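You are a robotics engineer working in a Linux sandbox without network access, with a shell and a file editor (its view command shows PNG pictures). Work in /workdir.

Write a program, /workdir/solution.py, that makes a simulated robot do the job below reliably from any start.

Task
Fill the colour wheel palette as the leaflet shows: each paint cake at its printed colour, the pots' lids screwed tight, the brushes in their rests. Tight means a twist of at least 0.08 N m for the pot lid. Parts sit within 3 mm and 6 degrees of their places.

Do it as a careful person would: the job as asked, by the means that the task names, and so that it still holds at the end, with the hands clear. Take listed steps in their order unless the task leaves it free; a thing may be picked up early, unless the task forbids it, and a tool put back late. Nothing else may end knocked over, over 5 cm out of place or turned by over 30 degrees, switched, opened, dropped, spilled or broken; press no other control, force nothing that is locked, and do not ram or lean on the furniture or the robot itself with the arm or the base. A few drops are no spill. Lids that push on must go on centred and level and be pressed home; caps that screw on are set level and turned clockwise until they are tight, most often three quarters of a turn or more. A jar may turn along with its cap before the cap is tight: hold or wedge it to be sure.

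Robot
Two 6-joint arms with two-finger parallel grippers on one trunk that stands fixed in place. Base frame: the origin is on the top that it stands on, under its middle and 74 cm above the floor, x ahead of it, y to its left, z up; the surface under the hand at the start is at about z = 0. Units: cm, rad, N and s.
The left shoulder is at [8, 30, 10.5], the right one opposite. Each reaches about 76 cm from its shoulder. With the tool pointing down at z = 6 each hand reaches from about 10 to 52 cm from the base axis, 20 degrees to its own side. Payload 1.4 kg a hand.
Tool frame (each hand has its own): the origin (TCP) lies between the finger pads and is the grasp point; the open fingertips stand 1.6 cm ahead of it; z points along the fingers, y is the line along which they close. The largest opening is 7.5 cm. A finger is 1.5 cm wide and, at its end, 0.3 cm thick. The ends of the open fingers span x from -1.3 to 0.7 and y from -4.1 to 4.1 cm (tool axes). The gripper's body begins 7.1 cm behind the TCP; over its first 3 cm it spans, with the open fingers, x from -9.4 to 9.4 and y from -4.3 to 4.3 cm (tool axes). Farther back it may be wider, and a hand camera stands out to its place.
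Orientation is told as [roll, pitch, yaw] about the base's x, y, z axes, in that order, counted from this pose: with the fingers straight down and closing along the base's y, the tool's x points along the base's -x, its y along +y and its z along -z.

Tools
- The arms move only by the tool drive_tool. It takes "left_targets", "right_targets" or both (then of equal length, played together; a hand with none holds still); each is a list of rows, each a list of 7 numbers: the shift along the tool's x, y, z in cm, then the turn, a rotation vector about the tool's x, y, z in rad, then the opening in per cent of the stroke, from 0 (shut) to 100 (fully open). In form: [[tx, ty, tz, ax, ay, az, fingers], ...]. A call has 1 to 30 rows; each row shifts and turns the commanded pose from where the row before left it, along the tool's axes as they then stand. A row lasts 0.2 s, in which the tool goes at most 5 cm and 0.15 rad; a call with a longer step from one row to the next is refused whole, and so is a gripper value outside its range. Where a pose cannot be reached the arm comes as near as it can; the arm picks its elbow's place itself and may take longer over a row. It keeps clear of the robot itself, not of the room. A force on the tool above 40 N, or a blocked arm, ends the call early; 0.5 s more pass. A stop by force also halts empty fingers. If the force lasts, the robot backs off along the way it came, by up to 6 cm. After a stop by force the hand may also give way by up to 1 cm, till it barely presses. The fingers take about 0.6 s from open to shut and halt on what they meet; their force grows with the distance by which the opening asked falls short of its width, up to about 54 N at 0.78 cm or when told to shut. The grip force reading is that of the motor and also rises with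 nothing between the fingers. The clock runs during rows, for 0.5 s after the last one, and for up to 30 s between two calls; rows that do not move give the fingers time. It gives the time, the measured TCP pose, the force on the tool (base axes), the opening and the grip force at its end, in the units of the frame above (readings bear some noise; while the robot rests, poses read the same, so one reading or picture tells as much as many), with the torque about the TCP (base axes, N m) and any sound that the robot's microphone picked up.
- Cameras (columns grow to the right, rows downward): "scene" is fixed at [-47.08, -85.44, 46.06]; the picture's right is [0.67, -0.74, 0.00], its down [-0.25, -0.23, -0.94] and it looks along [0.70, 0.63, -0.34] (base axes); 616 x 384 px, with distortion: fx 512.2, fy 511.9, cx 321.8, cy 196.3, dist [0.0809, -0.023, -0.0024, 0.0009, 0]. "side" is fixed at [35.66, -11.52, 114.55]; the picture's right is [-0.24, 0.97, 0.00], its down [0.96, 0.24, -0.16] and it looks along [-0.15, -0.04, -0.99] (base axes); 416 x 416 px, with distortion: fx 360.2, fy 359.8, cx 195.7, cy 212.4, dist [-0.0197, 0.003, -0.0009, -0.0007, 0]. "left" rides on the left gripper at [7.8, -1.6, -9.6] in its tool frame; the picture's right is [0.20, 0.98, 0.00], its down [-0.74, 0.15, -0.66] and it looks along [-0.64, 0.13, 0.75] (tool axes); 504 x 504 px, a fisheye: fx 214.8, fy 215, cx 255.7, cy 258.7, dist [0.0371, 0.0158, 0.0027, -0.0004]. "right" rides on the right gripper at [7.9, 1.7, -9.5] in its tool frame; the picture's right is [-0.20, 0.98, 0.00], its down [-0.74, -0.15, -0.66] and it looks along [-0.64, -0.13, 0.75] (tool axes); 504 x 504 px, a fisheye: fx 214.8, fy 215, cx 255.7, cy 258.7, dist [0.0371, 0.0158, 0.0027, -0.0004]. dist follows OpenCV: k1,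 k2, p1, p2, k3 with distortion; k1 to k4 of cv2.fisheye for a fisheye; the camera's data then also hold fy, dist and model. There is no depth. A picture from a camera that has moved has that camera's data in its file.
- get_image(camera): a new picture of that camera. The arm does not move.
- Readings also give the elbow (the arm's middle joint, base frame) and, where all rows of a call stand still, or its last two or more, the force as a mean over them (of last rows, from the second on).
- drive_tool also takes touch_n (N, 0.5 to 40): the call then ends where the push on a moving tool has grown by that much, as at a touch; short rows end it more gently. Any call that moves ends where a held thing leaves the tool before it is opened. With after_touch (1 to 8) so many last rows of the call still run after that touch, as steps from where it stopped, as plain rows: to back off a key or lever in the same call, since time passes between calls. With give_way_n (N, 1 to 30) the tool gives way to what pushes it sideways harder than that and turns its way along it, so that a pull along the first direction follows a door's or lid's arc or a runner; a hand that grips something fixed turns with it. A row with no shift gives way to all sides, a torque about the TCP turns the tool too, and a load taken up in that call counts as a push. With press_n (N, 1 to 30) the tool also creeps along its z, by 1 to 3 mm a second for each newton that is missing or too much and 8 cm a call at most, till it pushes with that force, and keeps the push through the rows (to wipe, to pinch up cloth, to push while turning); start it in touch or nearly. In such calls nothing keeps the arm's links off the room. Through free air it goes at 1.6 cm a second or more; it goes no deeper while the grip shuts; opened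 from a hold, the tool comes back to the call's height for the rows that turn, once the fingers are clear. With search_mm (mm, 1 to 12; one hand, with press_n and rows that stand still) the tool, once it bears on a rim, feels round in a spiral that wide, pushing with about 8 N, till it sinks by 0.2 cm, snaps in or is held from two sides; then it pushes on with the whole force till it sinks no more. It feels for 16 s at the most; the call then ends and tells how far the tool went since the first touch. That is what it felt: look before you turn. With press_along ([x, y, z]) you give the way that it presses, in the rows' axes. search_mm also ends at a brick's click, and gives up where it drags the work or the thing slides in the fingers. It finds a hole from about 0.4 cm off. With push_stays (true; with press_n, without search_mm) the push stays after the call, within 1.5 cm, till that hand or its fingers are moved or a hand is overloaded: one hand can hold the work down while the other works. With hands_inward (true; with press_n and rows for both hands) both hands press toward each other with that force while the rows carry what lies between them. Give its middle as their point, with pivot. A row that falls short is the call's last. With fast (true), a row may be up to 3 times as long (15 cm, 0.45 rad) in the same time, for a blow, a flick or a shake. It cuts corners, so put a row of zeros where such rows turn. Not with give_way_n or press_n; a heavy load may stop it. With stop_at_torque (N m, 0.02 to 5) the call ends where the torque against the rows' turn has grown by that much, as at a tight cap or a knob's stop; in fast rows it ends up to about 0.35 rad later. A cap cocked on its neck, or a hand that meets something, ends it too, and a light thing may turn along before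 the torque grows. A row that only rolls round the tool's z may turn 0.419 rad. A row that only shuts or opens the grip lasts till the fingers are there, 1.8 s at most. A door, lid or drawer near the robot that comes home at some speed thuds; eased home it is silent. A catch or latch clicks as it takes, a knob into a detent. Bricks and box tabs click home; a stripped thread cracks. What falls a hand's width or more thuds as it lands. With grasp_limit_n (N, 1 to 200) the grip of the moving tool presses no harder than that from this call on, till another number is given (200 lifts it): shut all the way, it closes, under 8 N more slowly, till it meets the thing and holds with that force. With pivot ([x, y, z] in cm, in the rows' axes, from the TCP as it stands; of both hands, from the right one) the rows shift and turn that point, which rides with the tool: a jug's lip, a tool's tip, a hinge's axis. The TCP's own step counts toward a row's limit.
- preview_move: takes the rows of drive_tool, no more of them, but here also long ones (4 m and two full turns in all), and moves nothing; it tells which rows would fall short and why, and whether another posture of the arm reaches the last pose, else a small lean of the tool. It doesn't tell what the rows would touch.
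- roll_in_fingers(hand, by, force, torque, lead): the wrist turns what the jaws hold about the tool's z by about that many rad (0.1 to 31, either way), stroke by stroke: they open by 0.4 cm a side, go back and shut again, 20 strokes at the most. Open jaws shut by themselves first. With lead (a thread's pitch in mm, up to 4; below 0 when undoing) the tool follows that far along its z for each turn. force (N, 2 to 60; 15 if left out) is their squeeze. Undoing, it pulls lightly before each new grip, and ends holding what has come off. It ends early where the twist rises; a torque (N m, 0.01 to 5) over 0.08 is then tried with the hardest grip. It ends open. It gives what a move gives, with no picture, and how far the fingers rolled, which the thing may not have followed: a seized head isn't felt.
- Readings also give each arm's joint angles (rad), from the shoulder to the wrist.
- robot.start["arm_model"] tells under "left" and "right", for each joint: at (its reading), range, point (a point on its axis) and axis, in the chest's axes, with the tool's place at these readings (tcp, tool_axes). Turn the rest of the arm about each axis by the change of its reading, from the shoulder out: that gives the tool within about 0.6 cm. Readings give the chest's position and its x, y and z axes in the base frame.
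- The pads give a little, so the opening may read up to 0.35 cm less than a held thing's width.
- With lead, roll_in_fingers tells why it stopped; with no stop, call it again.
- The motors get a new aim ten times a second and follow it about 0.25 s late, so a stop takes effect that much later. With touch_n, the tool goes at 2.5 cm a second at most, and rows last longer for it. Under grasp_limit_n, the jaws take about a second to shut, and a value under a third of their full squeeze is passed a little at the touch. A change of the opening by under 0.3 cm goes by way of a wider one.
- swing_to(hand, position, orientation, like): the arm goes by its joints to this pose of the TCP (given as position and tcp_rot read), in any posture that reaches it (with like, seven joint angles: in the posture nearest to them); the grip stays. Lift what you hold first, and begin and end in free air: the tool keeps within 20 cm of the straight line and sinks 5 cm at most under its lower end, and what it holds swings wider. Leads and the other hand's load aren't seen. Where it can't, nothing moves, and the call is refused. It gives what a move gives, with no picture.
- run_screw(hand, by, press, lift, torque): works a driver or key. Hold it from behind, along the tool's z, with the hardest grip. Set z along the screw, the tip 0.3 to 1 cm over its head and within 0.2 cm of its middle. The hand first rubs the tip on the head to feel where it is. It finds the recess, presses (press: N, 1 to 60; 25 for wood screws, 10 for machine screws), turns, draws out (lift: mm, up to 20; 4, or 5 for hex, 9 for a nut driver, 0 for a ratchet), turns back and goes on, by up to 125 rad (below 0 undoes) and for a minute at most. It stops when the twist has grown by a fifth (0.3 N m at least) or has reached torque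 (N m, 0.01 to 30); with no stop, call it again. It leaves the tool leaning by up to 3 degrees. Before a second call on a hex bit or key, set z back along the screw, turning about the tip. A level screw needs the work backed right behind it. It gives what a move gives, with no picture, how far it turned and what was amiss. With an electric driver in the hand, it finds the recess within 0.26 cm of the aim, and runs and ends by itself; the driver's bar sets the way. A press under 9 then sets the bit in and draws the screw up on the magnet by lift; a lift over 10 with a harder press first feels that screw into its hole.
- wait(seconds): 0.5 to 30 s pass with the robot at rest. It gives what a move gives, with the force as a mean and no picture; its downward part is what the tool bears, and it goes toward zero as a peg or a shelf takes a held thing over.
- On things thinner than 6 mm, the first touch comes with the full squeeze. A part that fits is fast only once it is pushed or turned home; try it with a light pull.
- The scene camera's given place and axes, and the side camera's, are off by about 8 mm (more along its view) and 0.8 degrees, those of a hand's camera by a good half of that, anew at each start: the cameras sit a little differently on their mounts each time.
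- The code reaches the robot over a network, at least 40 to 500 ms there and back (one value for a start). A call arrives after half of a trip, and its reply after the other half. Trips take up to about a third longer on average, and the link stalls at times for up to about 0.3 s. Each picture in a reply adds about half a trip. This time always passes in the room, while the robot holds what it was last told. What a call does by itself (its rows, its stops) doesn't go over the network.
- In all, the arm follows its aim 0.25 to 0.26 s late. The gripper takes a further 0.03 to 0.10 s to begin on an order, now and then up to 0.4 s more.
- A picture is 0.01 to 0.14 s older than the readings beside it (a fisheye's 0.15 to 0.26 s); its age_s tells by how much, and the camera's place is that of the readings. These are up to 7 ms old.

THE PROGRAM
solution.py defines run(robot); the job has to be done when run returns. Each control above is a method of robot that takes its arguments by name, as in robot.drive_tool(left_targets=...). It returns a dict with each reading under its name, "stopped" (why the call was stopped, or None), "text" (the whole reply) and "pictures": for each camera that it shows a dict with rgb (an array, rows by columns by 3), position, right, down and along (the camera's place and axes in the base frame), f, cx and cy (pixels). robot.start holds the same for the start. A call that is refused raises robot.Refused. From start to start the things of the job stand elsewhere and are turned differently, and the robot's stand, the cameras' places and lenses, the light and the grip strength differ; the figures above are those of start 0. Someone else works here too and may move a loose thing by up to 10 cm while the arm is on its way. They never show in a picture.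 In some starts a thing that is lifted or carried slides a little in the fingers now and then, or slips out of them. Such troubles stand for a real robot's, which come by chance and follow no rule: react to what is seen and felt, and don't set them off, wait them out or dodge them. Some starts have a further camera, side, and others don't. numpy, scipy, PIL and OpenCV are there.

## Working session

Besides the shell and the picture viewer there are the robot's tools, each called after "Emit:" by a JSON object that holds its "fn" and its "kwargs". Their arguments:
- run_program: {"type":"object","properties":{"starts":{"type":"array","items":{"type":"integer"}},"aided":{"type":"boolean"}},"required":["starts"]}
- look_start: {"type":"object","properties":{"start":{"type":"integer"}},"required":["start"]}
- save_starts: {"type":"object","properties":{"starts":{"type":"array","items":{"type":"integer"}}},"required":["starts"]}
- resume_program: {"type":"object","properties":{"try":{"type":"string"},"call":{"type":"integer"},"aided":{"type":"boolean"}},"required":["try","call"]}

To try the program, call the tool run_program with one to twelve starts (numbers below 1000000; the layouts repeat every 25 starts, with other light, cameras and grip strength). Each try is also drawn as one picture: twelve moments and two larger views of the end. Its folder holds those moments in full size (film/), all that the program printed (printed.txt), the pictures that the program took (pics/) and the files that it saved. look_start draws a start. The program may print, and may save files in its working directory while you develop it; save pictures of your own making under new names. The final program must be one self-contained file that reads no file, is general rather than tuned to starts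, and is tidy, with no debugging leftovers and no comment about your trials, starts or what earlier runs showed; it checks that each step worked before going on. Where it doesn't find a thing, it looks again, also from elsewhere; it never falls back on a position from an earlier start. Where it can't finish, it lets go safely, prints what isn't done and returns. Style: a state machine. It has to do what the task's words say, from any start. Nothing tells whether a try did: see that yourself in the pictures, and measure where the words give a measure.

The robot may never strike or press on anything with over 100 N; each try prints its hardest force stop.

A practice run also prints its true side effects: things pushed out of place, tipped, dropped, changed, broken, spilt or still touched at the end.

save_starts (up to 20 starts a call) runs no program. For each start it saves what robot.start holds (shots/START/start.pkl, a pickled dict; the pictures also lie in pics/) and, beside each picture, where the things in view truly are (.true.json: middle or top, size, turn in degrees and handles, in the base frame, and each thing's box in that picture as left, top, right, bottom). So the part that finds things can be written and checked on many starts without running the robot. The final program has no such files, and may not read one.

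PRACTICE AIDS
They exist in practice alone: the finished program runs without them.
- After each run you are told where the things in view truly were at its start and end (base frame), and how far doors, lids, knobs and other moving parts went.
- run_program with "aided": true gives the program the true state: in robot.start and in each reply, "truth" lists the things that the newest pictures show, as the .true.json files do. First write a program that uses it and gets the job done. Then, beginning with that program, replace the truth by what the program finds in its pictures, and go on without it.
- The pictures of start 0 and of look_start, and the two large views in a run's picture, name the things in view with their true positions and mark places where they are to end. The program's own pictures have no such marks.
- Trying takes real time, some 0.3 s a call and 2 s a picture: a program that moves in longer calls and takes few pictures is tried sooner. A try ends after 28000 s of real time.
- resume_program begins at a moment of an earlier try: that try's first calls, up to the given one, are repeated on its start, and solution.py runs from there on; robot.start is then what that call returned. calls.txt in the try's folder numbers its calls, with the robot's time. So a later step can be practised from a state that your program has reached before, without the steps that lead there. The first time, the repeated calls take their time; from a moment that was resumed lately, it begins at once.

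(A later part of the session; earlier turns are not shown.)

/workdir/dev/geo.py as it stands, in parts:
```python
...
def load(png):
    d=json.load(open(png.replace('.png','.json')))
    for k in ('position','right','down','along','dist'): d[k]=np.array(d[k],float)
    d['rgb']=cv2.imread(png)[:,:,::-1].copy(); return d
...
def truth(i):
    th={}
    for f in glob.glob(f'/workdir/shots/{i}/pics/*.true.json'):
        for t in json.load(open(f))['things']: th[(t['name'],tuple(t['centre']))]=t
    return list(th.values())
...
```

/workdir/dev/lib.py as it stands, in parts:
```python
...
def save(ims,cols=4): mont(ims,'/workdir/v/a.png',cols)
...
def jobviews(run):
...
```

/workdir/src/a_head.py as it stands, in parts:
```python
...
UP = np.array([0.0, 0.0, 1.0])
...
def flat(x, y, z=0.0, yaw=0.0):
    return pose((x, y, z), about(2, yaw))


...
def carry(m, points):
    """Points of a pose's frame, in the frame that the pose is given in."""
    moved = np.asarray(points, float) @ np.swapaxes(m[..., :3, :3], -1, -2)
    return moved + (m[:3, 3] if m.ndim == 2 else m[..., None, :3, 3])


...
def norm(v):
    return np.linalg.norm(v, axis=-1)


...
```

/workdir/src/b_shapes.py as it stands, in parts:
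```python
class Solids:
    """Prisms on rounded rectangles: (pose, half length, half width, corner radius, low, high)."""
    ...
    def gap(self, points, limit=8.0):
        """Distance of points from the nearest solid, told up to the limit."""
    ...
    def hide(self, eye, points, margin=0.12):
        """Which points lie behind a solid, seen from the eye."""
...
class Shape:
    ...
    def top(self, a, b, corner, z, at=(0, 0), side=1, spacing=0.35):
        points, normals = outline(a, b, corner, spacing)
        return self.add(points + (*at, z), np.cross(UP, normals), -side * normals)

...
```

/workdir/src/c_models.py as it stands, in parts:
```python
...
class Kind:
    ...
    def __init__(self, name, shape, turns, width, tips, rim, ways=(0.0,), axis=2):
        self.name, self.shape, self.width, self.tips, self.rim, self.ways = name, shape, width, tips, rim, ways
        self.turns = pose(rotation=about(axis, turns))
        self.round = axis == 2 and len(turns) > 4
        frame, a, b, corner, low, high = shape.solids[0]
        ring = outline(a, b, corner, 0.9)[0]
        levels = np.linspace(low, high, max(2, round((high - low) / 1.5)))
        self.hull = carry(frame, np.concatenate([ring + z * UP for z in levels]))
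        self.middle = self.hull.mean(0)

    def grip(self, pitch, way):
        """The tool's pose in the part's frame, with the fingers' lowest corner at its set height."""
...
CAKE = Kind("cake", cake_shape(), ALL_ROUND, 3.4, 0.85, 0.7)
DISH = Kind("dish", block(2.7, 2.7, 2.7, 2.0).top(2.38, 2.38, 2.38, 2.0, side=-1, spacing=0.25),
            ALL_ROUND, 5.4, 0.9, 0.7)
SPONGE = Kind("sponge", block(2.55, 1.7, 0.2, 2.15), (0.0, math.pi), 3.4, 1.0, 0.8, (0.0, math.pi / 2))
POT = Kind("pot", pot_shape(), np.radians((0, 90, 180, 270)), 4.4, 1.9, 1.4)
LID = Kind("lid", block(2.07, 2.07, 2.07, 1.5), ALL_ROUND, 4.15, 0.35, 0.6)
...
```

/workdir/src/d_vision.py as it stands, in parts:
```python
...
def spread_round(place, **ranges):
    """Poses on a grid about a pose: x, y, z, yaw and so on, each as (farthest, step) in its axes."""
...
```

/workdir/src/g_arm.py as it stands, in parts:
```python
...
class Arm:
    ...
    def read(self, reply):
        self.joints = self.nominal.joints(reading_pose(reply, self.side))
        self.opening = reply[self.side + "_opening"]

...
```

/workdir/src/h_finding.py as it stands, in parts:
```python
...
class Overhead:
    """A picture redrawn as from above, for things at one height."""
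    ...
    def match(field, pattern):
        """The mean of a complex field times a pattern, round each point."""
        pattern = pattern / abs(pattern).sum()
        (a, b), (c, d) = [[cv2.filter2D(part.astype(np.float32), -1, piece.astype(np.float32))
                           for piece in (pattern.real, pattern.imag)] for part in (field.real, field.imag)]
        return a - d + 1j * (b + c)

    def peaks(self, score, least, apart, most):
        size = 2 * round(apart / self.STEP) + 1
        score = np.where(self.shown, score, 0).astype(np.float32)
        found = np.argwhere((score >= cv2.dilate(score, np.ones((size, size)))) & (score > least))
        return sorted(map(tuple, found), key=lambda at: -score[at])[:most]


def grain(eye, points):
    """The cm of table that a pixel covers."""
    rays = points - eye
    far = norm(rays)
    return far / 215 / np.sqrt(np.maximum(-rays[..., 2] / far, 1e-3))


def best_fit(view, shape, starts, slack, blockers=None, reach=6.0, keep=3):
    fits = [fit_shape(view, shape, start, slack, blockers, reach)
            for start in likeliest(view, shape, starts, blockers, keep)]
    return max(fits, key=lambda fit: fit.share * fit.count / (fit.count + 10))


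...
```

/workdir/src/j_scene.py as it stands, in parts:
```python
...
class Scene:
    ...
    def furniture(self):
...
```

```bash
cd /workdir; cat src/h_finding.py src/j_scene.py src/k_job.py; cat build.sh dev/hooks.py dev/lib.py
```

```text
# ------------------------------------------------------------------ finding the palette and the leaflet

class Overhead:
    """A picture redrawn as from above, for things at one height."""

    STEP = 0.2

    def __init__(self, view, height, coarsest=0.3):
        steps = np.arange(-50, 50, self.STEP)
        rough = view.eye * (1, 1, 0) + np.stack(np.meshgrid(steps[::10], steps[::10], [height]), -1)[:, :, 0]
        seen = rough[self.usable(view, rough, coarsest)]
        low, high = (seen.min(0) - 3, seen.max(0) + 3) if len(seen) else (view.eye - 6, view.eye + 6)
        axes = [np.arange(low[k], high[k], self.STEP) for k in (0, 1)]
        self.points = np.stack(np.meshgrid(*axes, [height]), -1)[:, :, 0]
        self.shown = self.usable(view, self.points, coarsest)
        self.rgb = cv2.remap(view.rgb, view.pixels(self.points).astype(np.float32), None, cv2.INTER_LINEAR)

    @staticmethod
    def usable(view, points, coarsest):
        return view.shows(points) & (grain(view.eye, points) < coarsest)

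    def offsets(self, reach):
        """A square of offsets as complex numbers, to draw a pattern on."""
        steps = self.STEP * np.arange(-round(reach / self.STEP), round(reach / self.STEP) + 1)
        return steps + 1j * steps[:, None]

    @staticmethod
    def match(field, pattern):
        """The mean of a complex field times a pattern, round each point."""
        pattern = pattern / abs(pattern).sum()
        (a, b), (c, d) = [[cv2.filter2D(part.astype(np.float32), -1, piece.astype(np.float32))
                           for piece in (pattern.real, pattern.imag)] for part in (field.real, field.imag)]
        return a - d + 1j * (b + c)

    def peaks(self, score, least, apart, most):
        size = 2 * round(apart / self.STEP) + 1
        score = np.where(self.shown, score, 0).astype(np.float32)
        found = np.argwhere((score >= cv2.dilate(score, np.ones((size, size)))) & (score > least))
        return sorted(map(tuple, found), key=lambda at: -score[at])[:most]


def grain(eye, points):
    """The cm of table that a pixel covers."""
    rays = points - eye
    far = norm(rays)
    return far / 215 / np.sqrt(np.maximum(-rays[..., 2] / far, 1e-3))


def best_fit(view, shape, starts, slack, blockers=None, reach=6.0, keep=3):
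    fits = [fit_shape(view, shape, start, slack, blockers, reach)
            for start in likeliest(view, shape, starts, blockers, keep)]
    return max(fits, key=lambda fit: fit.share * fit.count / (fit.count + 10))


PALETTE_SLACK = [2.0, 2.0, 1.0, 0.06, 0.06, 0.08]


def is_palette(fit):
    return fit.share > 0.58 and fit.count > 120


def search_palette(view, blockers=None):
    """Find the palette anywhere in a picture, by the hues that go round its wheel."""
    above = Overhead(view, BOARD_TOP)
    hue = above.rgb @ np.exp(2j * math.pi * np.arange(3) / 3) / (above.rgb.sum(-1) + 30) * above.shown
    offsets = above.offsets(4.6)
    score = above.match(hue, np.conj(offsets) / (abs(offsets) + 1e-6) * (abs(abs(offsets) - 3.85) < 0.7))
    for at in above.peaks(abs(score), 0.05, 4.0, 2):
        wheel = flat(*above.points[at][:2], 0.0, -np.angle(score[at]) - 0.1)
        starts = spread_round(wheel, x=(1.2, 0.3), y=(1.2, 0.3), yaw=(0.3, 0.025)) @ flat(*-WHEEL)
        fit = best_fit(view, PALETTE, starts, PALETTE_SLACK, blockers, 9.0)
        if is_palette(fit):
            return fit
    return None


def follow_palette(view, place, blockers=None):
    """Find the palette near where it was, or else anywhere in the picture."""
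    fit = fit_shape(view, PALETTE, place, PALETTE_SLACK, blockers, 6.0)
    if fit.share < 0.72:
        starts = spread_round(place, x=(2.4, 0.3), y=(2.4, 0.3), yaw=(0.06, 0.03))
        fit = max(fit, best_fit(view, PALETTE, starts, PALETTE_SLACK, blockers, 9.0), key=lambda f: f.share)
    return fit if is_palette(fit) else search_palette(view, blockers)


def behind_palette(palette):
    """The middle of the palette's far edge, with y pointing away from the robot."""
    away = flat(0, 0, 0, 0.0 if palette[:2, 1] @ palette[:2, 3] > 0 else math.pi)
    return palette @ away @ flat(0, BOARD_HALF[1])


def search_leaflet(views, palette):
    """Find the leaflet that stands behind the palette; all pictures have their say."""
    place = behind_palette(palette) @ flat(0, 5.0)
    for ranges in (dict(x=(12, 6), y=(4.0, 0.25), yaw=(0.14, 0.02)), dict(x=(18, 0.25)),
                   dict(x=(0.6, 0.2), y=(0.6, 0.2), yaw=(0.03, 0.01))):
        starts = spread_round(place, **ranges)
        steps, shown = np.concatenate([edge_steps(view, LEAFLET, starts)[:2] for view in views], -1)
        score = (steps * shown).sum(1) / (shown.sum(1) + 60)
        place = starts[score.argmax()]
    return place if score.max() > 0.55 else None


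# ------------------------------------------------------------------ what is known of the table

class Scene:
    """The palette, the leaflet and the parts, where they were last seen."""

    def __init__(self):
        self.palette = self.leaflet = self.stand = None
        self.parts = []

    def furniture(self):
        items = list(FIXTURES)
        if self.palette is not None:
            items += PALETTE.solids_at(self.palette)
            if self.leaflet is None:
                for aside in (-14.0, 14.0):
                    items += LEAFLET.solids_at(behind_palette(self.palette) @ flat(aside, 1.0))
            else:
                items += LEAFLET.solids_at(self.leaflet)
            items.append((self.wall() @ flat(0, 10.0), 150.0, 10.0, 0.0, 0.0, 150.0))
        return items

    def wall(self):
        return behind_palette(self.palette) @ flat(0, 22.0) if self.leaflet is None else self.leaflet @ flat(0, 20.0)

    def things(self, without=()):
        items = [] if self.stand is None else BRUSH_STAND.solids_at(self.stand)
        for part in self.parts:
            if part.place is not None and part not in without:
                items += part.kind.shape.solids_at(part.place)
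        return items

    def table_points(self, step=4.0):
        """Points of the table at which a part may lie."""
        points = np.stack(np.meshgrid(np.arange(-24, 86, step), np.arange(-100, 60, step), [1.0]), -1).reshape(-1, 3)
        reach = np.minimum(*[norm(points - Linkage(side).foot[:3, 3]) for side in SIDES])
        before_wall = carry(inv(self.wall()), points)[:, 1] < 0
        return points[(reach < 78) & before_wall & (Solids(self.furniture()).gap(points) > 0.6)]


# ------------------------------------------------------------------ the job

class Job:
    """A state machine: each state does one step, checks it and gives the next state."""

    def __init__(self, robot):
        self.arms = {side: Arm(robot, side) for side in SIDES}
        self.outlooks = {side: outlooks(side) for side in SIDES}
        self.scene = Scene()
        self.arm = self.arms["right"]
        self.views, self.sightings = [], []

    def run(self):
        state = self.find_palette
        while state is not None:
            state = state()

    # -- helpers

    def obstacles(self, arm, without=()):
        """What the arm has to keep clear of; an arm that is not at work is taken as parked."""
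        other = next(a for a in self.arms.values() if a is not arm)
        joints = other.joints if arm is self.arm else self.parking(other)
        return Solids(self.scene.furniture() + self.scene.things(without) + other.body().solids(joints))

    def parking(self, arm):
        outward = -SIDES[arm.side]
        postures = np.array([solve_joints(pose(about(2, swing) @ (17.0, 0, 14.0), about(2, swing) @ TOOL_DOWN))
                             for swing in outward * np.array([1.0, 0.7, 0.4, 0.1, -0.2, -0.5])])
        gaps = arm.body().clearance(postures, Solids(self.scene.furniture()[len(FIXTURES):]))
        return postures[np.argmax(np.minimum(gaps, 1.5))]

    def use(self, arm):
        """Put an arm to work, with the other one parked."""
        if arm is not self.arm:
            self.go(self.parking(self.arm))
            self.arm = arm

    def go(self, joints):
        self.arm.travel(joints, self.obstacles(self.arm, [self.arm.part]))

    def look_from(self, arm, joints):
        self.use(arm)
        arm.open_to(FULL_OPENING)
        self.go(joints)
        self.views.append(arm.look())
        return self.views[-1]

    def clear_outlooks(self, arm):
        joints = self.outlooks[arm.side]
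        return joints[Body(arm.linkage, FULL_OPENING).clearance(joints, self.obstacles(arm)) > 2.0]

    # -- states: getting to know the table

    def find_palette(self):
        for radius, pitch in ((24.0, 0.2), (19.0, 0.05), (25.0, 0.45)):
            for swing in (0.5, 0.15, 0.85, -0.3):
                tool = pose(about(2, swing) @ (radius, 0, 15.0), about(2, swing) @ about(1, -pitch) @ TOOL_DOWN)
                fit = search_palette(self.look_from(self.arm, solve_joints(tool)))
                if fit is not None:
                    self.scene.palette = flat(*fit.place[:2, 3], 0.0, yaw_of(fit.place))
                    return self.calibrate
        raise Setback("the palette is nowhere to be seen")

    def calibrate(self):
        """Learn one arm's errors from pictures of the palette in several postures."""
        arm = self.arms["left" if self.sightings else "right"]
        joints = self.clear_outlooks(arm)
        points = carry(self.scene.palette, PALETTE.lines[::12, 0])
        seen = (sharpness(arm.linkage, joints, points) < 0.2).mean(1)
        joints = joints[np.argsort(-seen)[:min(150, max(30, (seen > 0.6).sum()))]]
        tried, fits = [], []
        while len(fits) < 5:
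            if len(tried) > 12:
                raise Setback("the %s camera does not make out the palette" % arm.side)
            apart = norm((joints[:, None] - np.array(tried or [arm.joints])) * (1, 1, 1, 1, 1, 0.4)).min(1)
            tried.append(joints[np.argmax(apart * bool(tried) - 0.25 * abs(joints - arm.joints).max(1))])
            view = self.look_from(arm, tried[-1])
            fit = follow_palette(view, self.scene.palette)
            if fit is not None:
                fits.append((view, fit.place))
        arm.linkage.lens = find_lens([view for view, _ in fits], arm.linkage.lens)
        self.sightings += [Sighting(view, place) for view, place in fits]
        linkages = {side: arm.linkage for side, arm in self.arms.items()}
        self.scene.palette = calibrate(linkages, self.sightings, self.scene.palette)
        for view in self.views:
            view.aim(linkages[view.side])
        return self.find_leaflet if self.scene.leaflet is None else self.survey

    def find_leaflet(self):
        self.scene.leaflet = search_leaflet(self.views, self.scene.palette)
        print("leaflet", between(behind_palette(self.scene.palette), self.scene.leaflet).round(2))
        return self.calibrate

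    def survey(self):
        points = self.scene.table_points()
        wanted = np.exp(-(norm(points - self.scene.palette[:3, 3]) / 34.0) ** 2)
        wanted[carry(inv(self.scene.wall()), points)[:, 1] < -84] *= 0.02
        solids = Solids(self.scene.furniture())

        def note(view):
            seen = view.shows(points, 0.8) & (grain(view.eye, points) < 0.17) & ~solids.hide(view.eye, points)
            wanted[seen] *= 0.03

        for view in self.views:
            note(view)
        choices = {}
        for side, arm in self.arms.items():
            joints = self.clear_outlooks(arm)
            choices[side] = joints, sharpness(arm.linkage, joints, points) < 0.16
        for _ in range(7):
            gains = {side: seen @ wanted * (1.0 if side == self.arm.side else 0.4)
                     / (3 + abs(joints - self.arms[side].joints).max(1)) for side, (joints, seen) in choices.items()}
            side = max(gains, key=lambda side: gains[side].max())
            best = gains[side].argmax()
            wanted[choices[side][1][best]] *= 0.5
            try:
                note(self.look_from(self.arms[side], choices[side][0][best]))
            except Setback as e:
                print(e)
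            choices[side][1][best] = False
        return None


def run(robot):
    Job(robot).run()
#!/bin/sh
cd /workdir; cat src/[a-z]_*.py > solution.py
[ "$1" = dev ] && cat dev/hooks.py >> solution.py
python -c "import ast;ast.parse(open('/workdir/solution.py').read())"; wc -l solution.py


import pickle as _pk, time as _tm, traceback as _tb
class Logged:
    def __init__(s,r): s._r=r; s.log=[]; s.start=r.start; s.Refused=r.Refused; s.log.append(('start',{},s._cl(r.start)))
    def _cl(s,r): return {k:(v if k!='pictures' else {c:{a:b for a,b in p.items() if a!='rgb'} for c,p in v.items()}) for k,v in r.items()}
    def __getattr__(s,n):
        f=getattr(s._r,n)
        def g(**kw):
            t=_tm.time(); r=f(**kw); s.log.append((n,kw,s._cl(r)|{'real':_tm.time()-t,'at':t})); return r
        return g
def run(robot):
    robot=Logged(robot);job=Job(robot);t=_tm.time()
    follow=Arm.follow
    def f(arm,path,*a,**k):
        q0,aim0=arm.joints,arm.aim
        try: return follow(arm,path,*a,**k)
        finally: robot.log.append(('note',dict(side=arm.side,q0=q0,aim0=aim0,path=np.array(path),q=arm.joints,aim=arm.aim,pace=a[0]),None))
    Arm.follow=f
    try: job.run()
    except Exception: _tb.print_exc()
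    finally:
        _pk.dump(robot.log,open('log.pkl','wb'))
        _pk.dump(dict(palette=job.scene.palette,leaflet=job.scene.leaflet,link={s:(a.linkage.lens,a.linkage.errors) for s,a in job.arms.items()}),open('job.pkl','wb'))
        print('real',round(_tm.time()-t),'cpu',round(_tm.process_time()),'calls',sum(n!='note' for n,_,_ in robot.log),'pics',sum(n=='get_image' for n,_,_ in robot.log),'leaflet',job.scene.leaflet is not None)
        if hasattr(job,'sightings'): print(np.array([np.sqrt((s.misfit(job.arms[s.side].linkage,job.scene.palette)**2).sum(1).mean())*215 for s in job.sightings]).round(1))
import sys,glob,pickle,json,time; sys.path.insert(0,'/workdir/dev')
for _f in sorted(glob.glob('/workdir/src/[a-z]_*.py')): exec(compile(open(_f).read(),_f,'exec'))
import geo
from mont import mont
from xlib import rpy
np.set_printoptions(linewidth=200,suppress=True,precision=3)
def draw(v,items,box=None,s=2,gam=.8):
    x0,y0,x1,y1=box or (0,0,504,340)
    im=cv2.resize((255*(np.clip(v.rgb,0,255)[max(y0,0):y1,max(x0,0):x1,::-1]/255)**gam).astype('u1'),None,fx=s,fy=s,interpolation=cv2.INTER_CUBIC)
    for sh,T in items:
        P=carry(T,sh.edges(carry(inv(T),v.eye))[:,0])
        for u in v.pixels(P): cv2.circle(im,tuple(((u-[max(x0,0),max(y0,0)]+.5)*s-.5).round().astype(int).tolist()),1 if s>=2 else 0,(0,0,255),-1)
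    return im
def around(v,p,r=45):
    u=v.pixels(np.array(p,float)).astype(int); return (u[0]-r,u[1]-r,u[0]+r,u[1]+r)
def rawviews(run):
    L=pickle.load(open(run+'/log.pkl','rb'));fs=[f for f in sorted(glob.glob(run+'/pics/*.png')) if '/000_' not in f];out=[];last=L[0][2];K={s:Linkage(s) for s in SIDES}
    for n,kw,r in L:
        if n in('drive_tool','wait','roll_in_fingers'): last=r
        if n=='get_image':
            p=geo.load(fs[len(out)]);s=kw['camera']
            v=View(p,s,K[s],K[s].joints(reading_pose(last,s)),last[s+'_opening']);v.read=last;v.pic=p;v.file=fs[len(out)];out.append(v)
    return L[0][2],out,K
def allviews(run):
    tr,Tp,L=pickle.load(open('/workdir/dev/all.pkl','rb'))[run];out=[]
    for d in L: v=View.__new__(View);v.__dict__.update(d);out.append(v)
    return tr,Tp,out
def look(v,p,half=4.5,n=400,gam=.7,items=(),raw=True):
    p=np.array(p,float);z=unit(p-v.eye);x=unit(np.cross(z,UP));y=np.cross(z,x);g=np.linspace(-half,half,n)
    uv=v.pixels(p+g[None,:,None]*x+g[:,None,None]*y).astype('f4')
    im=cv2.remap(np.asarray(v.pic['rgb'],'f4') if raw else v.rgb,uv,None,cv2.INTER_LANCZOS4);im=(255*(np.clip(im,0,255)[...,::-1]/255)**gam).astype('u1').copy()
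    for sh,T in items:
        P=carry(T,sh.edges(carry(inv(T),v.eye))[:,0] if hasattr(sh,'edges') else sh)-v.eye;P=P*(norm(p-v.eye)/(P@z))[:,None]
        for a,b in zip(P@x,P@y): cv2.circle(im,(int(round((a+half)/2/half*(n-1))),int(round((b+half)/2/half*(n-1)))),1,(0,0,255),-1)
    return im
def save(ims,cols=4): mont(ims,'/workdir/v/a.png',cols)
def ortho(v,T,x0,x1,y0,y1,z,s=40,gam=.7,grid=1):
    a,b=np.meshgrid(np.arange(x0,x1,1/s),np.arange(y1,y0,-1/s));P=carry(T,np.stack([a,b,a*0+z],-1))
    im=cv2.remap(np.asarray(v.pic['rgb'],'f4'),v.pixels(P).astype('f4'),None,cv2.INTER_LANCZOS4);im=(255*(np.clip(im,0,255)[...,::-1]/255)**gam).astype('u1').copy()
    if grid:
        for x in range(math.ceil(x0),math.ceil(x1),grid):
            cv2.putText(im,str(x),(int((x-x0)*s)-6,12),0,.4,(0,0,255),1)
            for y in range(math.ceil(y0),math.ceil(y1),grid): cv2.circle(im,(int((x-x0)*s),int((y1-y)*s)),1,(0,0,255),-1)
        for y in range(math.ceil(y0),math.ceil(y1),grid): cv2.putText(im,str(y),(0,int((y1-y)*s)+4),0,.4,(0,0,255),1)
    return im
def jobviews(run):
    run='/workdir/runs/'+run;st,V,K=rawviews(run);J=pickle.load(open(run+'/job.pkl','rb'))
    for s in K: K[s].lens=J['link'][s][0];K[s].set_errors(J['link'][s][1])
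    for v in V: v.aim(K[v.side])
    sc=Scene();sc.palette=J['palette'];sc.leaflet=J['leaflet']
    L=pickle.load(open(run+'/log.pkl','rb'));tr={}
    for n,kw,r in L:
        for t in (r or {}).get('truth',[]): tr[t['name'],tuple(t['centre'])]=t
    return sc,V,K,list(tr.values())
```

View /workdir/start0/pics/000_scene.png

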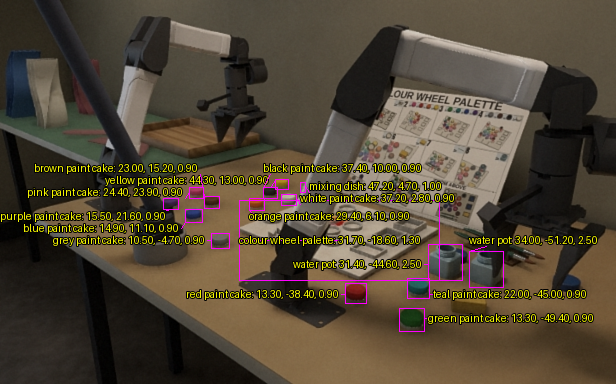

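View /workdir/start0/pics/000_side.png

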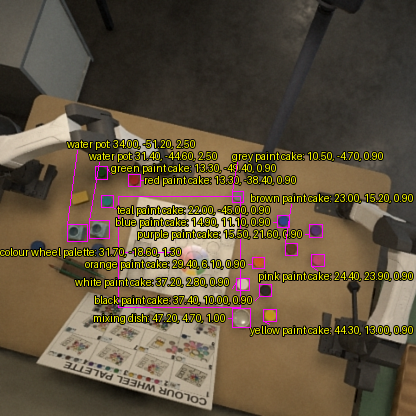

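```bash
cd /workdir; cat dev/geo.py dev/mont.py; python - <<'E'
import pickle,glob
for r in sorted(glob.glob('runs/008_*')):
    L=pickle.load(open(r+'/log.pkl','rb'))
    L=[x for x in L if x[0] not in('note','start')]
    d=[x[2]['real'] for x in L if x[0]=='drive_tool'];p=[x[2]['real'] for x in L if x[0]=='get_image']
    print(r,round(L[0][2]['at'])%100000,round(L[-1][2]['at'])%100000,'sim',[x[2]['time_s'] for x in L if 'time_s' in x[2]][-1],len(d),round(sum(d)),len(p),round(sum(p)))
E
```

```text
import numpy as np, cv2, json, pickle, glob
from scipy.spatial.transform import Rotation as Rot
def load(png):
    d=json.load(open(png.replace('.png','.json')))
    for k in ('position','right','down','along','dist'): d[k]=np.array(d[k],float)
    d['rgb']=cv2.imread(png)[:,:,::-1].copy(); return d
def Rof(p): return np.array([p['right'],p['down'],p['along']]).T
def K(p): return np.array([[p['f'],0,p['cx']],[0,p['fy'],p['cy']],[0,0,1.]])
def rays(p,uv):
    uv=np.array(uv,float).reshape(-1,1,2)
    if p['model']=='fisheye': n=cv2.fisheye.undistortPoints(uv,K(p),p['dist'])
    else: n=cv2.undistortPoints(uv,K(p),p['dist'])
    n=n.reshape(-1,2); d=np.c_[n,np.ones(len(n))]@Rof(p).T
    return d/np.linalg.norm(d,axis=1)[:,None]
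def onz(p,uv,z):
    d=rays(p,uv); return p['position']+d*((z-p['position'][2])/d[:,2])[:,None]
def tri(obs):
    A=np.zeros((3,3));b=np.zeros(3)
    for p,uv in obs:
        d=rays(p,uv)[0];M=np.eye(3)-np.outer(d,d);A+=M;b+=M@p['position']
    return np.linalg.solve(A,b)
def truth(i):
    th={}
    for f in glob.glob(f'/workdir/shots/{i}/pics/*.true.json'):
        for t in json.load(open(f))['things']: th[(t['name'],tuple(t['centre']))]=t
    return list(th.values())
def proj(p,P):
    c=(np.asarray(P,float)-p['position'])@Rof(p)
    r=np.hypot(c[...,0],c[...,1])+1e-12
    if p['model']=='fisheye':
        t=np.arctan2(r,c[...,2]);k=p['dist'];t2=t*t
        s=t*(1+t2*(k[0]+t2*(k[1]+t2*(k[2]+t2*k[3]))))/r
        return np.stack([p['cx']+p['f']*c[...,0]*s,p['cy']+p['fy']*c[...,1]*s],-1)
    x=c[...,0]/c[...,2];y=c[...,1]/c[...,2];k=p['dist'];r2=x*x+y*y;s=1+r2*(k[0]+r2*(k[1]+r2*k[4]))
    return np.stack([p['cx']+p['f']*(x*s+2*k[2]*x*y+k[3]*(r2+2*x*x)),p['cy']+p['fy']*(y*s+k[2]*(r2+2*y*y)+2*k[3]*x*y)],-1)
def plane(p,o,u,v,w,h,s):
    a,b=np.meshgrid(np.arange(0,w,1/s),np.arange(0,h,1/s))
    uv=proj(p,np.array(o)+a[...,None]*np.array(u)+b[...,None]*np.array(v)).astype(np.float32)
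    return cv2.remap(p['rgb'][:,:,::-1],uv[...,0],uv[...,1],cv2.INTER_CUBIC)
import sys,cv2,numpy as np
def mont(ims,out,cols=3):
    h=max(i.shape[0] for i in ims);w=max(i.shape[1] for i in ims)
    ims=[cv2.copyMakeBorder(i if i.ndim==3 else cv2.cvtColor(i,cv2.COLOR_GRAY2BGR),0,h-i.shape[0],0,w-i.shape[1],cv2.BORDER_CONSTANT) for i in ims]
    while len(ims)%cols: ims.append(np.zeros_like(ims[0]))
    cv2.imwrite(out,np.vstack([np.hstack(ims[i:i+cols]) for i in range(0,len(ims),cols)]))
if __name__=='__main__':
    out,cols,sc=sys.argv[1],int(sys.argv[2]),float(sys.argv[3]); ims=[]
    for f in sys.argv[4:]:
        im=cv2.resize(cv2.imread(f),None,fx=sc,fy=sc,interpolation=cv2.INTER_CUBIC if sc>1 else cv2.INTER_AREA); cv2.putText(im,f.split('/')[-1][:-4],(3,14),0,.5,(0,255,255),1); ims.append(im)
    mont(ims,out,cols)
runs/008_start1 80715 80852 sim 81.1 23 83 21 45
runs/008_start11 80714 80819 sim 58.5 20 60 18 39
runs/008_start17 80741 80862 sim 71.8 20 73 18 42
runs/008_start19 80714 80834 sim 69.0 22 69 20 43
runs/008_start6 80747 80784 sim 20.4 6 22 6 15
runs/008_start9 80713 80876 sim 105.3 23 100 20 55
```

```bash
cd /workdir; ls runs/008_start1/pics | head -60 | tr '\n' ' '; python dev/mont.py v/a.png 4 0.8 $(ls runs/008_start1/pics/*.png | grep -v /000_ | tail -12)
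```

```text
000_left.json 000_left.png 000_right.json 000_right.png 000_scene.json 000_scene.png 000_side.json 000_side.png 002_right.json 002_right.png 005_right.json 005_right.png 007_right.json 007_right.png 010_right.json 010_right.png 012_right.json 012_right.png 015_right.json 015_right.png 017_right.json 017_right.png 019_right.json 019_right.png 022_right.json 022_right.png 026_left.json 026_left.png 029_left.json 029_left.png 031_left.json 031_left.png 034_left.json 034_left.png 036_left.json 036_left.png 039_left.json 039_left.png 042_left.json 042_left.png 044_left.json 044_left.png 048_right.json 048_right.png 051_right.json 051_right.png 053_right.json 053_right.png 056_right.json 056_right.png 
```

View /workdir/v/a.png

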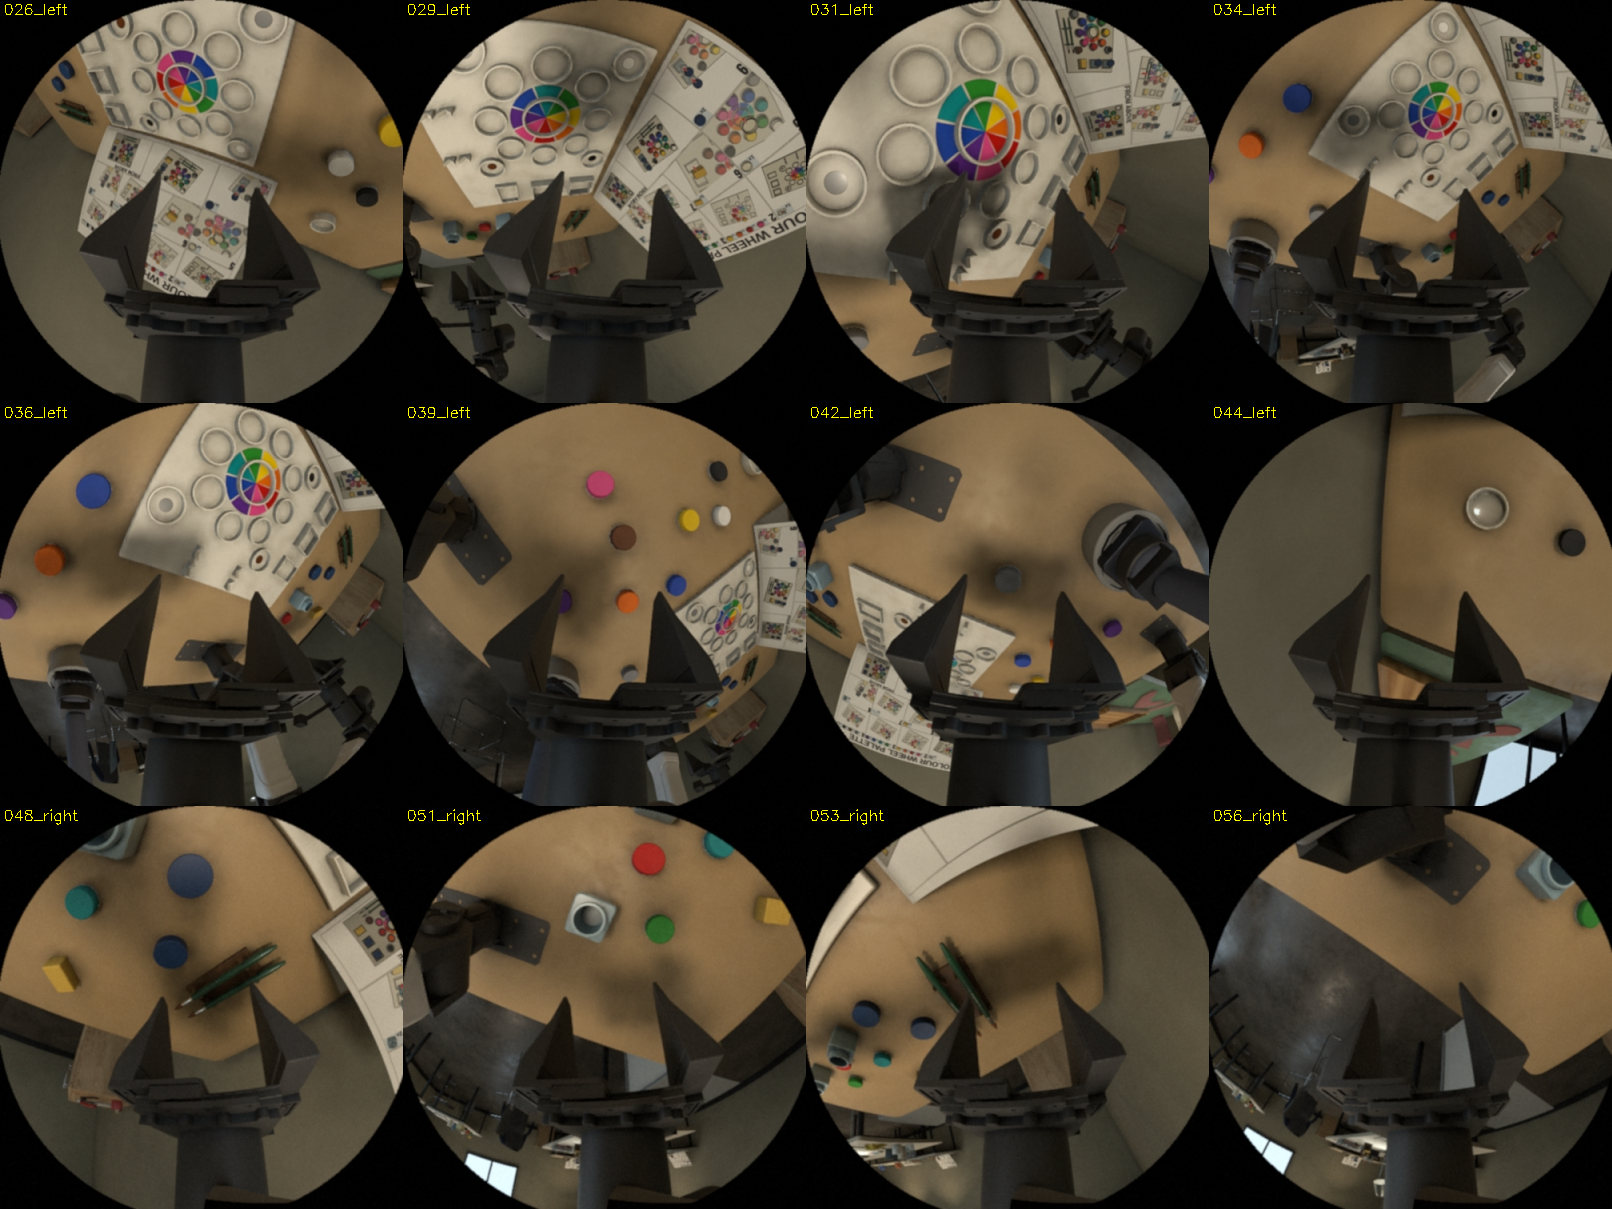

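```bash
cd /workdir; cat > src/i_parts.py <<'E'


# ------------------------------------------------------------------ finding the parts

def edge_field(above):
    """The direction of the edges in an overhead picture, as doubled angles, at most 1 long."""
    level = np.log(above.rgb + 15)
    across, along = [cv2.Sobel(level, cv2.CV_32F, 1 - k, k) / 8 for k in (0, 1)]
    field = ((across + 1j * along) ** 2).sum(-1)
    return field / (abs(field) + 0.0012) * above.shown


def top_guesses(view, kind, floor):
    """Places at which a picture shows the outline of a part's top."""
    above = Overhead(view, floor + kind.height, 0.24)
    lines = kind.shape.lines[kind.shape.lines[:, 0, 2] > kind.height - 0.1]
    points, normals = lines[:, 0] @ (1, 1j, 0), lines[:, 2] @ (1, 1j, 0)
    field, offsets = edge_field(above), above.offsets(abs(points).max() + 0.4)
    yaws = np.radians(np.arange(0, 180, 12)) if kind is SPONGE else [0.0]
    scores = []
    for spin in np.exp(1j * np.array(yaws)):
        near = np.exp(-(abs(offsets[..., None] - spin * points) / 0.16) ** 2)
        scores.append(above.match(field, (near * np.conj(spin * normals) ** 2).sum(-1)).real)
    return above, np.array(scores), yaws
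E
python - <<'E'
import re
s=open('/workdir/src/c_models.py').read()
s=s.replace("""        self.middle = self.hull.mean(0)
""","""        self.middle = self.hull.mean(0)
        self.height = max([0.0] + list(shape.lines[:, 0, 2]))
""")
open('/workdir/src/c_models.py','w').write(s)
E
cat > dev/d1.py <<'E'
from lib import *
sc,V,K,tr=jobviews('008_start1')
ims=[]
for v in (V[14],V[17],V[18]):
    for kind in (CAKE,LID,POT,DISH,SPONGE):
        t=time.time();a,s,y=top_guesses(v,kind,0);s=s.max(0)
        print(kind.name,round(time.time()-t,2),[(a.points[p][:2].round(1).tolist(),round(float(s[p]),2)) for p in a.peaks(s,.3,1.5,8)])
        if kind is CAKE: ims.append(cv2.resize(a.rgb[...,::-1].clip(0,255).astype('u1'),(330,330)))
        ims.append(cv2.resize((s.clip(0,1)*255).astype('u1'),(330,330)))
save(ims,6)
E
cd dev; python d1.py
```

```text
cake 0.05 [([24.4, 21.7], 0.96), ([34.6, 11.7], 0.95), ([42.2, 9.7], 0.95), ([19.8, 5.5], 0.93), ([23.6, 14.1], 0.92), ([28.4, 2.9], 0.91), ([44.8, 16.9], 0.79), ([30.2, -4.1], 0.61)]
lid 0.05 [([34.6, 11.7], 0.91), ([28.2, 3.3], 0.88), ([44.6, 17.1], 0.86), ([24.4, 21.7], 0.82), ([23.6, 14.3], 0.81), ([42.2, 9.7], 0.8), ([19.8, 5.5], 0.77), ([30.2, -4.7], 0.69)]
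pot 0.04 [([32.0, 12.7], 0.93), ([23.4, 21.1], 0.9), ([26.6, 5.3], 0.89), ([38.6, 10.9], 0.88), ([19.4, 7.3], 0.85), ([22.8, 14.7], 0.84), ([40.6, 17.1], 0.8), ([35.4, -1.5], 0.67)]
dish 0.05 [([43.6, 16.9], 0.67), ([33.8, 11.9], 0.67), ([41.0, 9.7], 0.65), ([30.2, -3.7], 0.57), ([24.4, 20.9], 0.55), ([28.4, 3.9], 0.54), ([20.6, 5.9], 0.38), ([22.8, 14.3], 0.36)]
sponge 0.32 [([43.6, 16.9], 0.62), ([41.0, 10.1], 0.61), ([28.0, 3.7], 0.57), ([33.6, 12.1], 0.5), ([5.8, 22.1], 0.49), ([24.0, 20.9], 0.48), ([19.4, 6.7], 0.45), ([30.6, -4.7], 0.45)]
cake 0.04 [([28.9, -53.1], 0.94), ([40.7, -53.3], 0.69), ([37.3, -45.5], 0.53), ([59.1, -31.9], 0.47), ([28.9, -67.5], 0.44), ([27.5, -65.5], 0.43), ([49.5, -59.5], 0.42), ([48.9, -55.9], 0.42)]
lid 0.03 [([40.7, -53.5], 0.95), ([37.1, -45.1], 0.95), ([29.3, -52.9], 0.83), ([27.3, -65.7], 0.46), ([30.1, -45.9], 0.37), ([55.1, -32.5], 0.37), ([59.1, -31.3], 0.34), ([53.3, -33.1], 0.33)]
pot 0.03 [([39.7, -51.3], 0.85), ([30.3, -50.9], 0.83), ([36.7, -44.5], 0.75), ([63.9, -39.7], 0.48), ([28.9, -61.1], 0.45), ([47.1, -53.7], 0.36), ([58.3, -32.7], 0.35), ([36.5, -72.1], 0.35)]
dish 0.04 [([40.5, -52.7], 0.75), ([37.5, -44.9], 0.59), ([29.1, -52.1], 0.48), ([48.7, -60.1], 0.37), ([28.7, -65.9], 0.37), ([54.7, -37.3], 0.33)]
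sponge 0.3 [([28.3, -65.9], 0.76), ([29.7, -52.1], 0.59), ([40.3, -52.7], 0.56), ([50.7, -46.7], 0.54), ([49.5, -55.3], 0.5), ([54.5, -36.7], 0.49), ([54.7, -32.9], 0.47), ([30.1, -62.7], 0.46)]
cake 0.03 [([22.0, -46.5], 0.97), ([16.0, -51.9], 0.94), ([13.0, -44.1], 0.92), ([-7.8, -38.5], 0.44), ([9.0, -38.7], 0.4), ([9.0, -33.1], 0.39), ([26.6, -61.1], 0.37), ([5.8, -38.9], 0.33)]
lid 0.03 [([16.2, -51.9], 0.87), ([22.0, -46.5], 0.84), ([12.6, -44.1], 0.75), ([-8.4, -38.5], 0.41), ([27.2, -62.1], 0.4), ([6.2, -38.3], 0.38), ([8.8, -34.3], 0.36), ([6.6, -30.7], 0.35)]
pot 0.03 [([16.4, -50.7], 0.9), ([21.4, -46.3], 0.89), ([13.6, -44.1], 0.75), ([-4.0, -39.5], 0.45), ([19.2, -72.7], 0.37), ([25.4, -59.1], 0.35), ([7.8, -39.5], 0.32), ([10.4, -39.7], 0.31)]
dish 0.04 [([13.2, -44.9], 0.65), ([16.8, -51.3], 0.5), ([22.8, -46.3], 0.41), ([27.6, -61.9], 0.35), ([8.2, -33.5], 0.34), ([6.6, -37.9], 0.32)]
sponge 0.33 [([13.6, -44.7], 0.6), ([7.2, -38.5], 0.55), ([16.4, -51.1], 0.48), ([6.2, -31.7], 0.47), ([22.2, -45.9], 0.45), ([-3.2, -30.5], 0.43), ([-7.4, -39.5], 0.42), ([9.0, -29.9], 0.42)]
```

View /workdir/v/a.png

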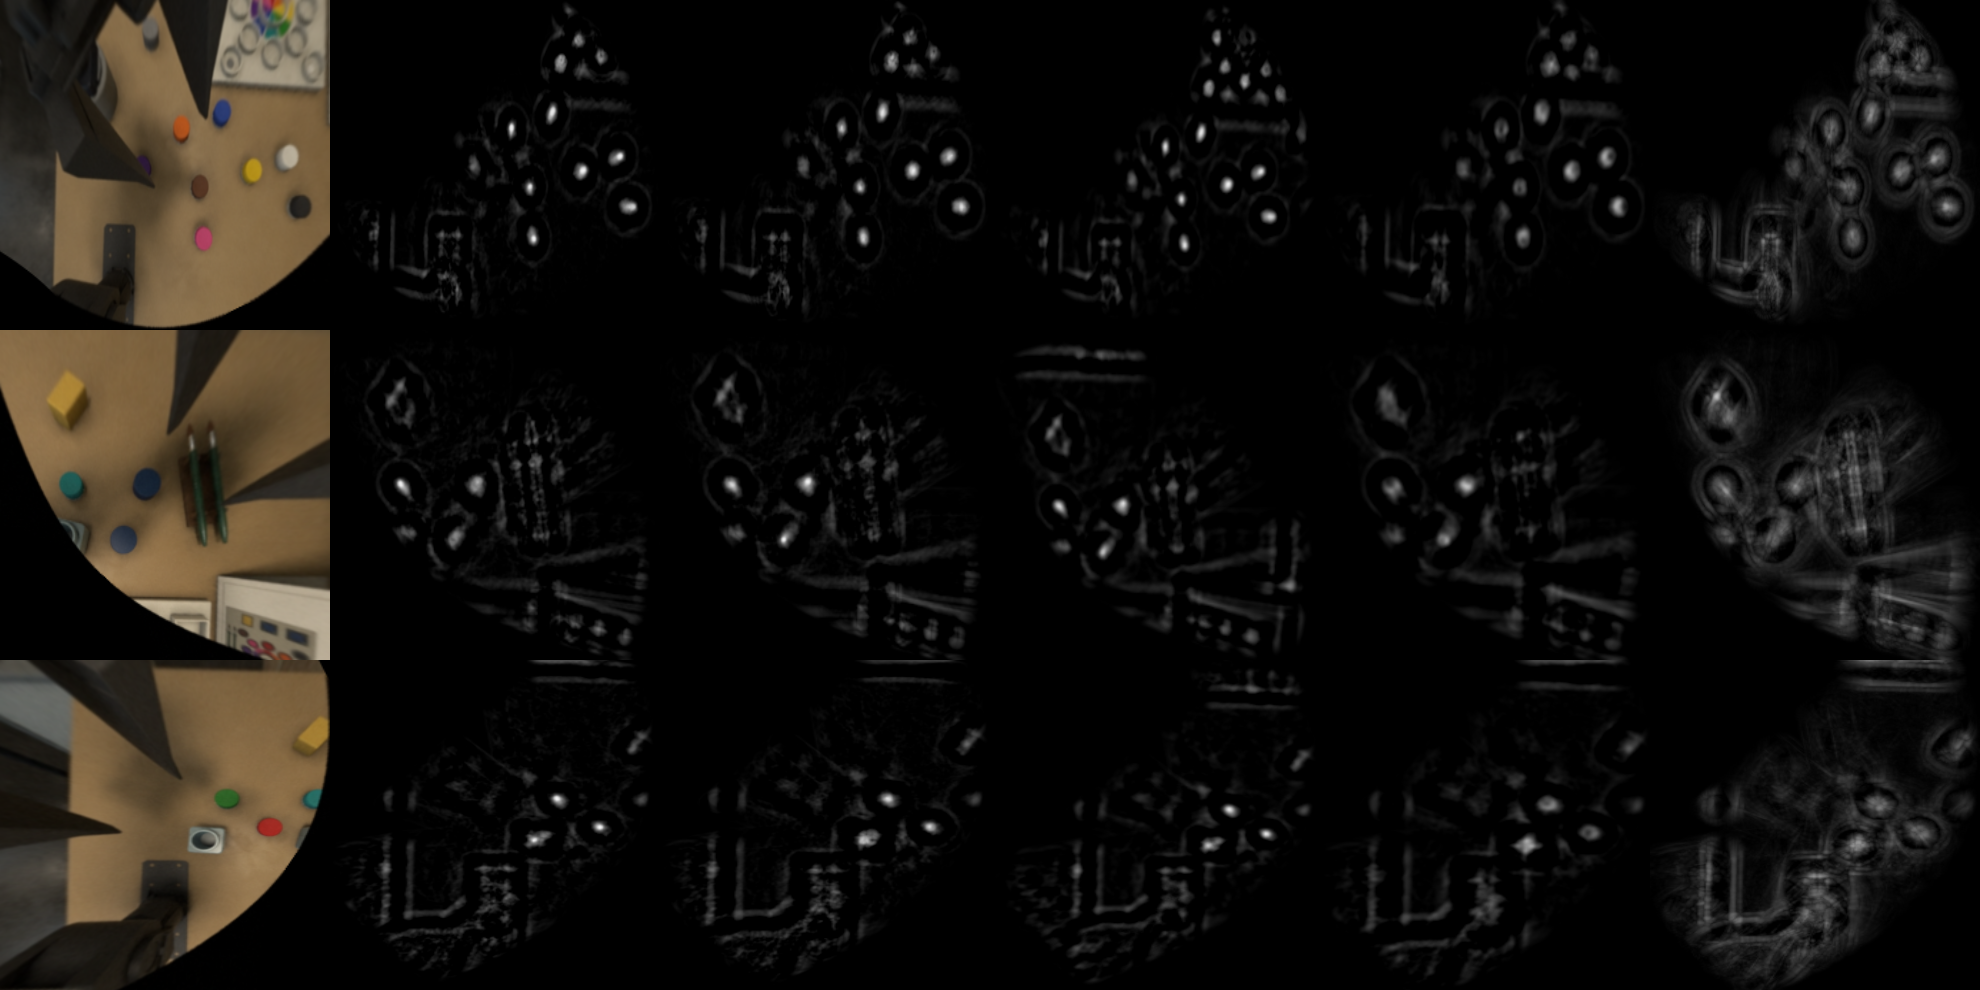

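```bash
cd /workdir; cat > src/i_parts.py <<'E'


# ------------------------------------------------------------------ finding the parts

def edge_field(above):
    """The direction of the edges in an overhead picture, as doubled angles, at most 1 long."""
    level = np.log(above.rgb + 15)
    across, along = [cv2.Sobel(level, cv2.CV_32F, 1 - k, k) / 8 for k in (0, 1)]
    field = ((across + 1j * along) ** 2).sum(-1)
    return field / (cv2.dilate(abs(field), np.ones((3, 3))) + 0.001) * above.shown


def outline_guesses(view, kind, floor):
    """Poses at which a picture shows the outline of a part's top."""
    above = Overhead(view, floor + kind.height, 0.22)
    lines = kind.shape.lines[kind.shape.lines[:, 0, 2] > kind.height - 0.1]
    points, normals = lines[:, 0] @ (1, 1j, 0), lines[:, 2] @ (1, 1j, 0)
    field, offsets = edge_field(above), above.offsets(abs(points).max() + 0.4)
    yaws = np.radians(np.arange(0, 180, 12)) if kind is SPONGE else np.zeros(1)
    scores = []
    for spin in np.exp(1j * yaws):
        near = np.exp(-(abs(offsets[..., None] - spin * points) / 0.16) ** 2)
        scores.append(above.match(field, (near * np.conj(spin * normals) ** 2).sum(-1)).real)
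    best = np.argmax(scores, 0)
    return [flat(*above.points[at][:2], floor, yaws[best[at]]) for at in above.peaks(np.max(scores, 0), 0.35, 1.5, 30)]


def brush_guesses(view, height):
    """Poses at which a picture shows a dark green bar."""
    above = Overhead(view, height, 0.22)
    red, green, blue = np.moveaxis(np.log(above.rgb + 12), -1, 0)
    field = np.clip(green - 0.75 * red - 0.25 * blue, -0.2, 0.3) * above.shown
    offsets, yaws, scores = above.offsets(6.5), np.radians(np.arange(0, 180, 5)), []
    for spin in np.exp(-1j * yaws):
        along, across = abs((offsets * spin).real), abs((offsets * spin).imag)
        sides = [above.match(field, (along < 6) * ((across < 0.35) * 1.0 - (abs((offsets * spin).imag - s) < 0.35))).real
                 for s in (1.15, -1.15)]
        scores.append(np.minimum(*sides))
    best = np.argmax(scores, 0)
    return [flat(*above.points[at][:2], height, yaws[best[at]]) for at in above.peaks(np.max(scores, 0), 0.03, 1.4, 6)]
E
cat > dev/d1.py <<'E'
from lib import *
import sys
out=[]
for run in ['007_start0','007_start2','007_start20','008_start1','008_start9','008_start11','008_start17','008_start19']:
    sc,V,K,tr=jobviews(run); tr=geo.truth(int(run.split('start')[1]))
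    F=Solids(sc.furniture());t=time.time()
    for iv,v in enumerate(V):
        for kind in (CAKE,LID,POT,DISH,SPONGE):
            for g in outline_guesses(v,kind,0):
                c=carry(g,kind.middle)
                if F.gap(c[None])[0]<1.2 or F.hide(v.eye,c[None]+.8*UP)[0]: continue
                st=spread_round(g,yaw=(0.8,0.1)) if kind is POT else g[None]
                f=best_fit(v,kind.shape,st,[.5,.5,.1,.01,.01,.001 if kind.round else .2],F,4.0,1)
                out.append((run,iv,kind.name,f.place,f.share,f.count,grain(v.eye,c)))
    print(run,len(out),time.time()-t)
pickle.dump(out,open('det.pkl','wb'))
E
cd dev; python d1.py
cat > d2.py <<'E'
from lib import *
D=pickle.load(open('det.pkl','rb'))
import collections
S=collections.defaultdict(list)
for run,iv,k,P,sh,n,g in D:
    tr=geo.truth(int(run.split('start')[1]))
    t=min(tr,key=lambda t:norm(np.array(t['centre'][:2])-P[:2,3]));d=norm(np.array(t['centre'][:2])-P[:2,3])
    name=t['name'].split()[-1] if d<3.5 else 'none'
    S[k,name].append(sh)
for k in sorted(S): print(k,len(S[k]),np.percentile(S[k],[2,10,50,90,98]).round(2))
E
python d2.py
```

```text
007_start0 150 16.86767315864563
007_start2 329 18.945626735687256
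007_start20 469 14.873776197433472
008_start1 613 12.908421754837036
008_start9 706 10.479759454727173
008_start11 806 10.313360691070557
008_start17 894 9.377034187316895
008_start19 1007 10.526925802230835
('cake', 'cake') 226 [0.48 0.68 0.92 0.99 1.  ]
('cake', 'dish') 10 [0.46 0.5  0.61 0.68 0.71]
('cake', 'none') 34 [0.31 0.34 0.43 0.77 0.88]
('cake', 'pot') 18 [0.67 0.69 0.86 0.96 0.98]
('dish', 'cake') 35 [0.21 0.24 0.32 0.48 0.53]
('dish', 'dish') 12 [0.79 0.89 0.94 0.99 1.  ]
('dish', 'none') 21 [0.23 0.25 0.34 0.37 0.49]
('dish', 'pot') 4 [0.44 0.45 0.48 0.51 0.51]
('lid', 'cake') 190 [0.32 0.39 0.5  0.63 0.7 ]
('lid', 'dish') 9 [0.57 0.57 0.6  0.65 0.65]
('lid', 'none') 44 [0.32 0.37 0.78 0.96 0.99]
('lid', 'pot') 22 [0.4  0.49 0.6  0.68 0.77]
('pot', 'cake') 152 [0.18 0.21 0.28 0.38 0.53]
('pot', 'dish') 6 [0.36 0.38 0.43 0.48 0.49]
('pot', 'none') 107 [0.18 0.23 0.32 0.43 0.49]
('pot', 'pot') 23 [0.79 0.84 0.91 0.96 0.98]
('sponge', 'cake') 49 [0.3  0.32 0.42 0.52 0.57]
('sponge', 'none') 27 [0.35 0.4  0.53 0.95 0.97]
('sponge', 'pot') 18 [0.37 0.42 0.52 0.65 0.67]
```

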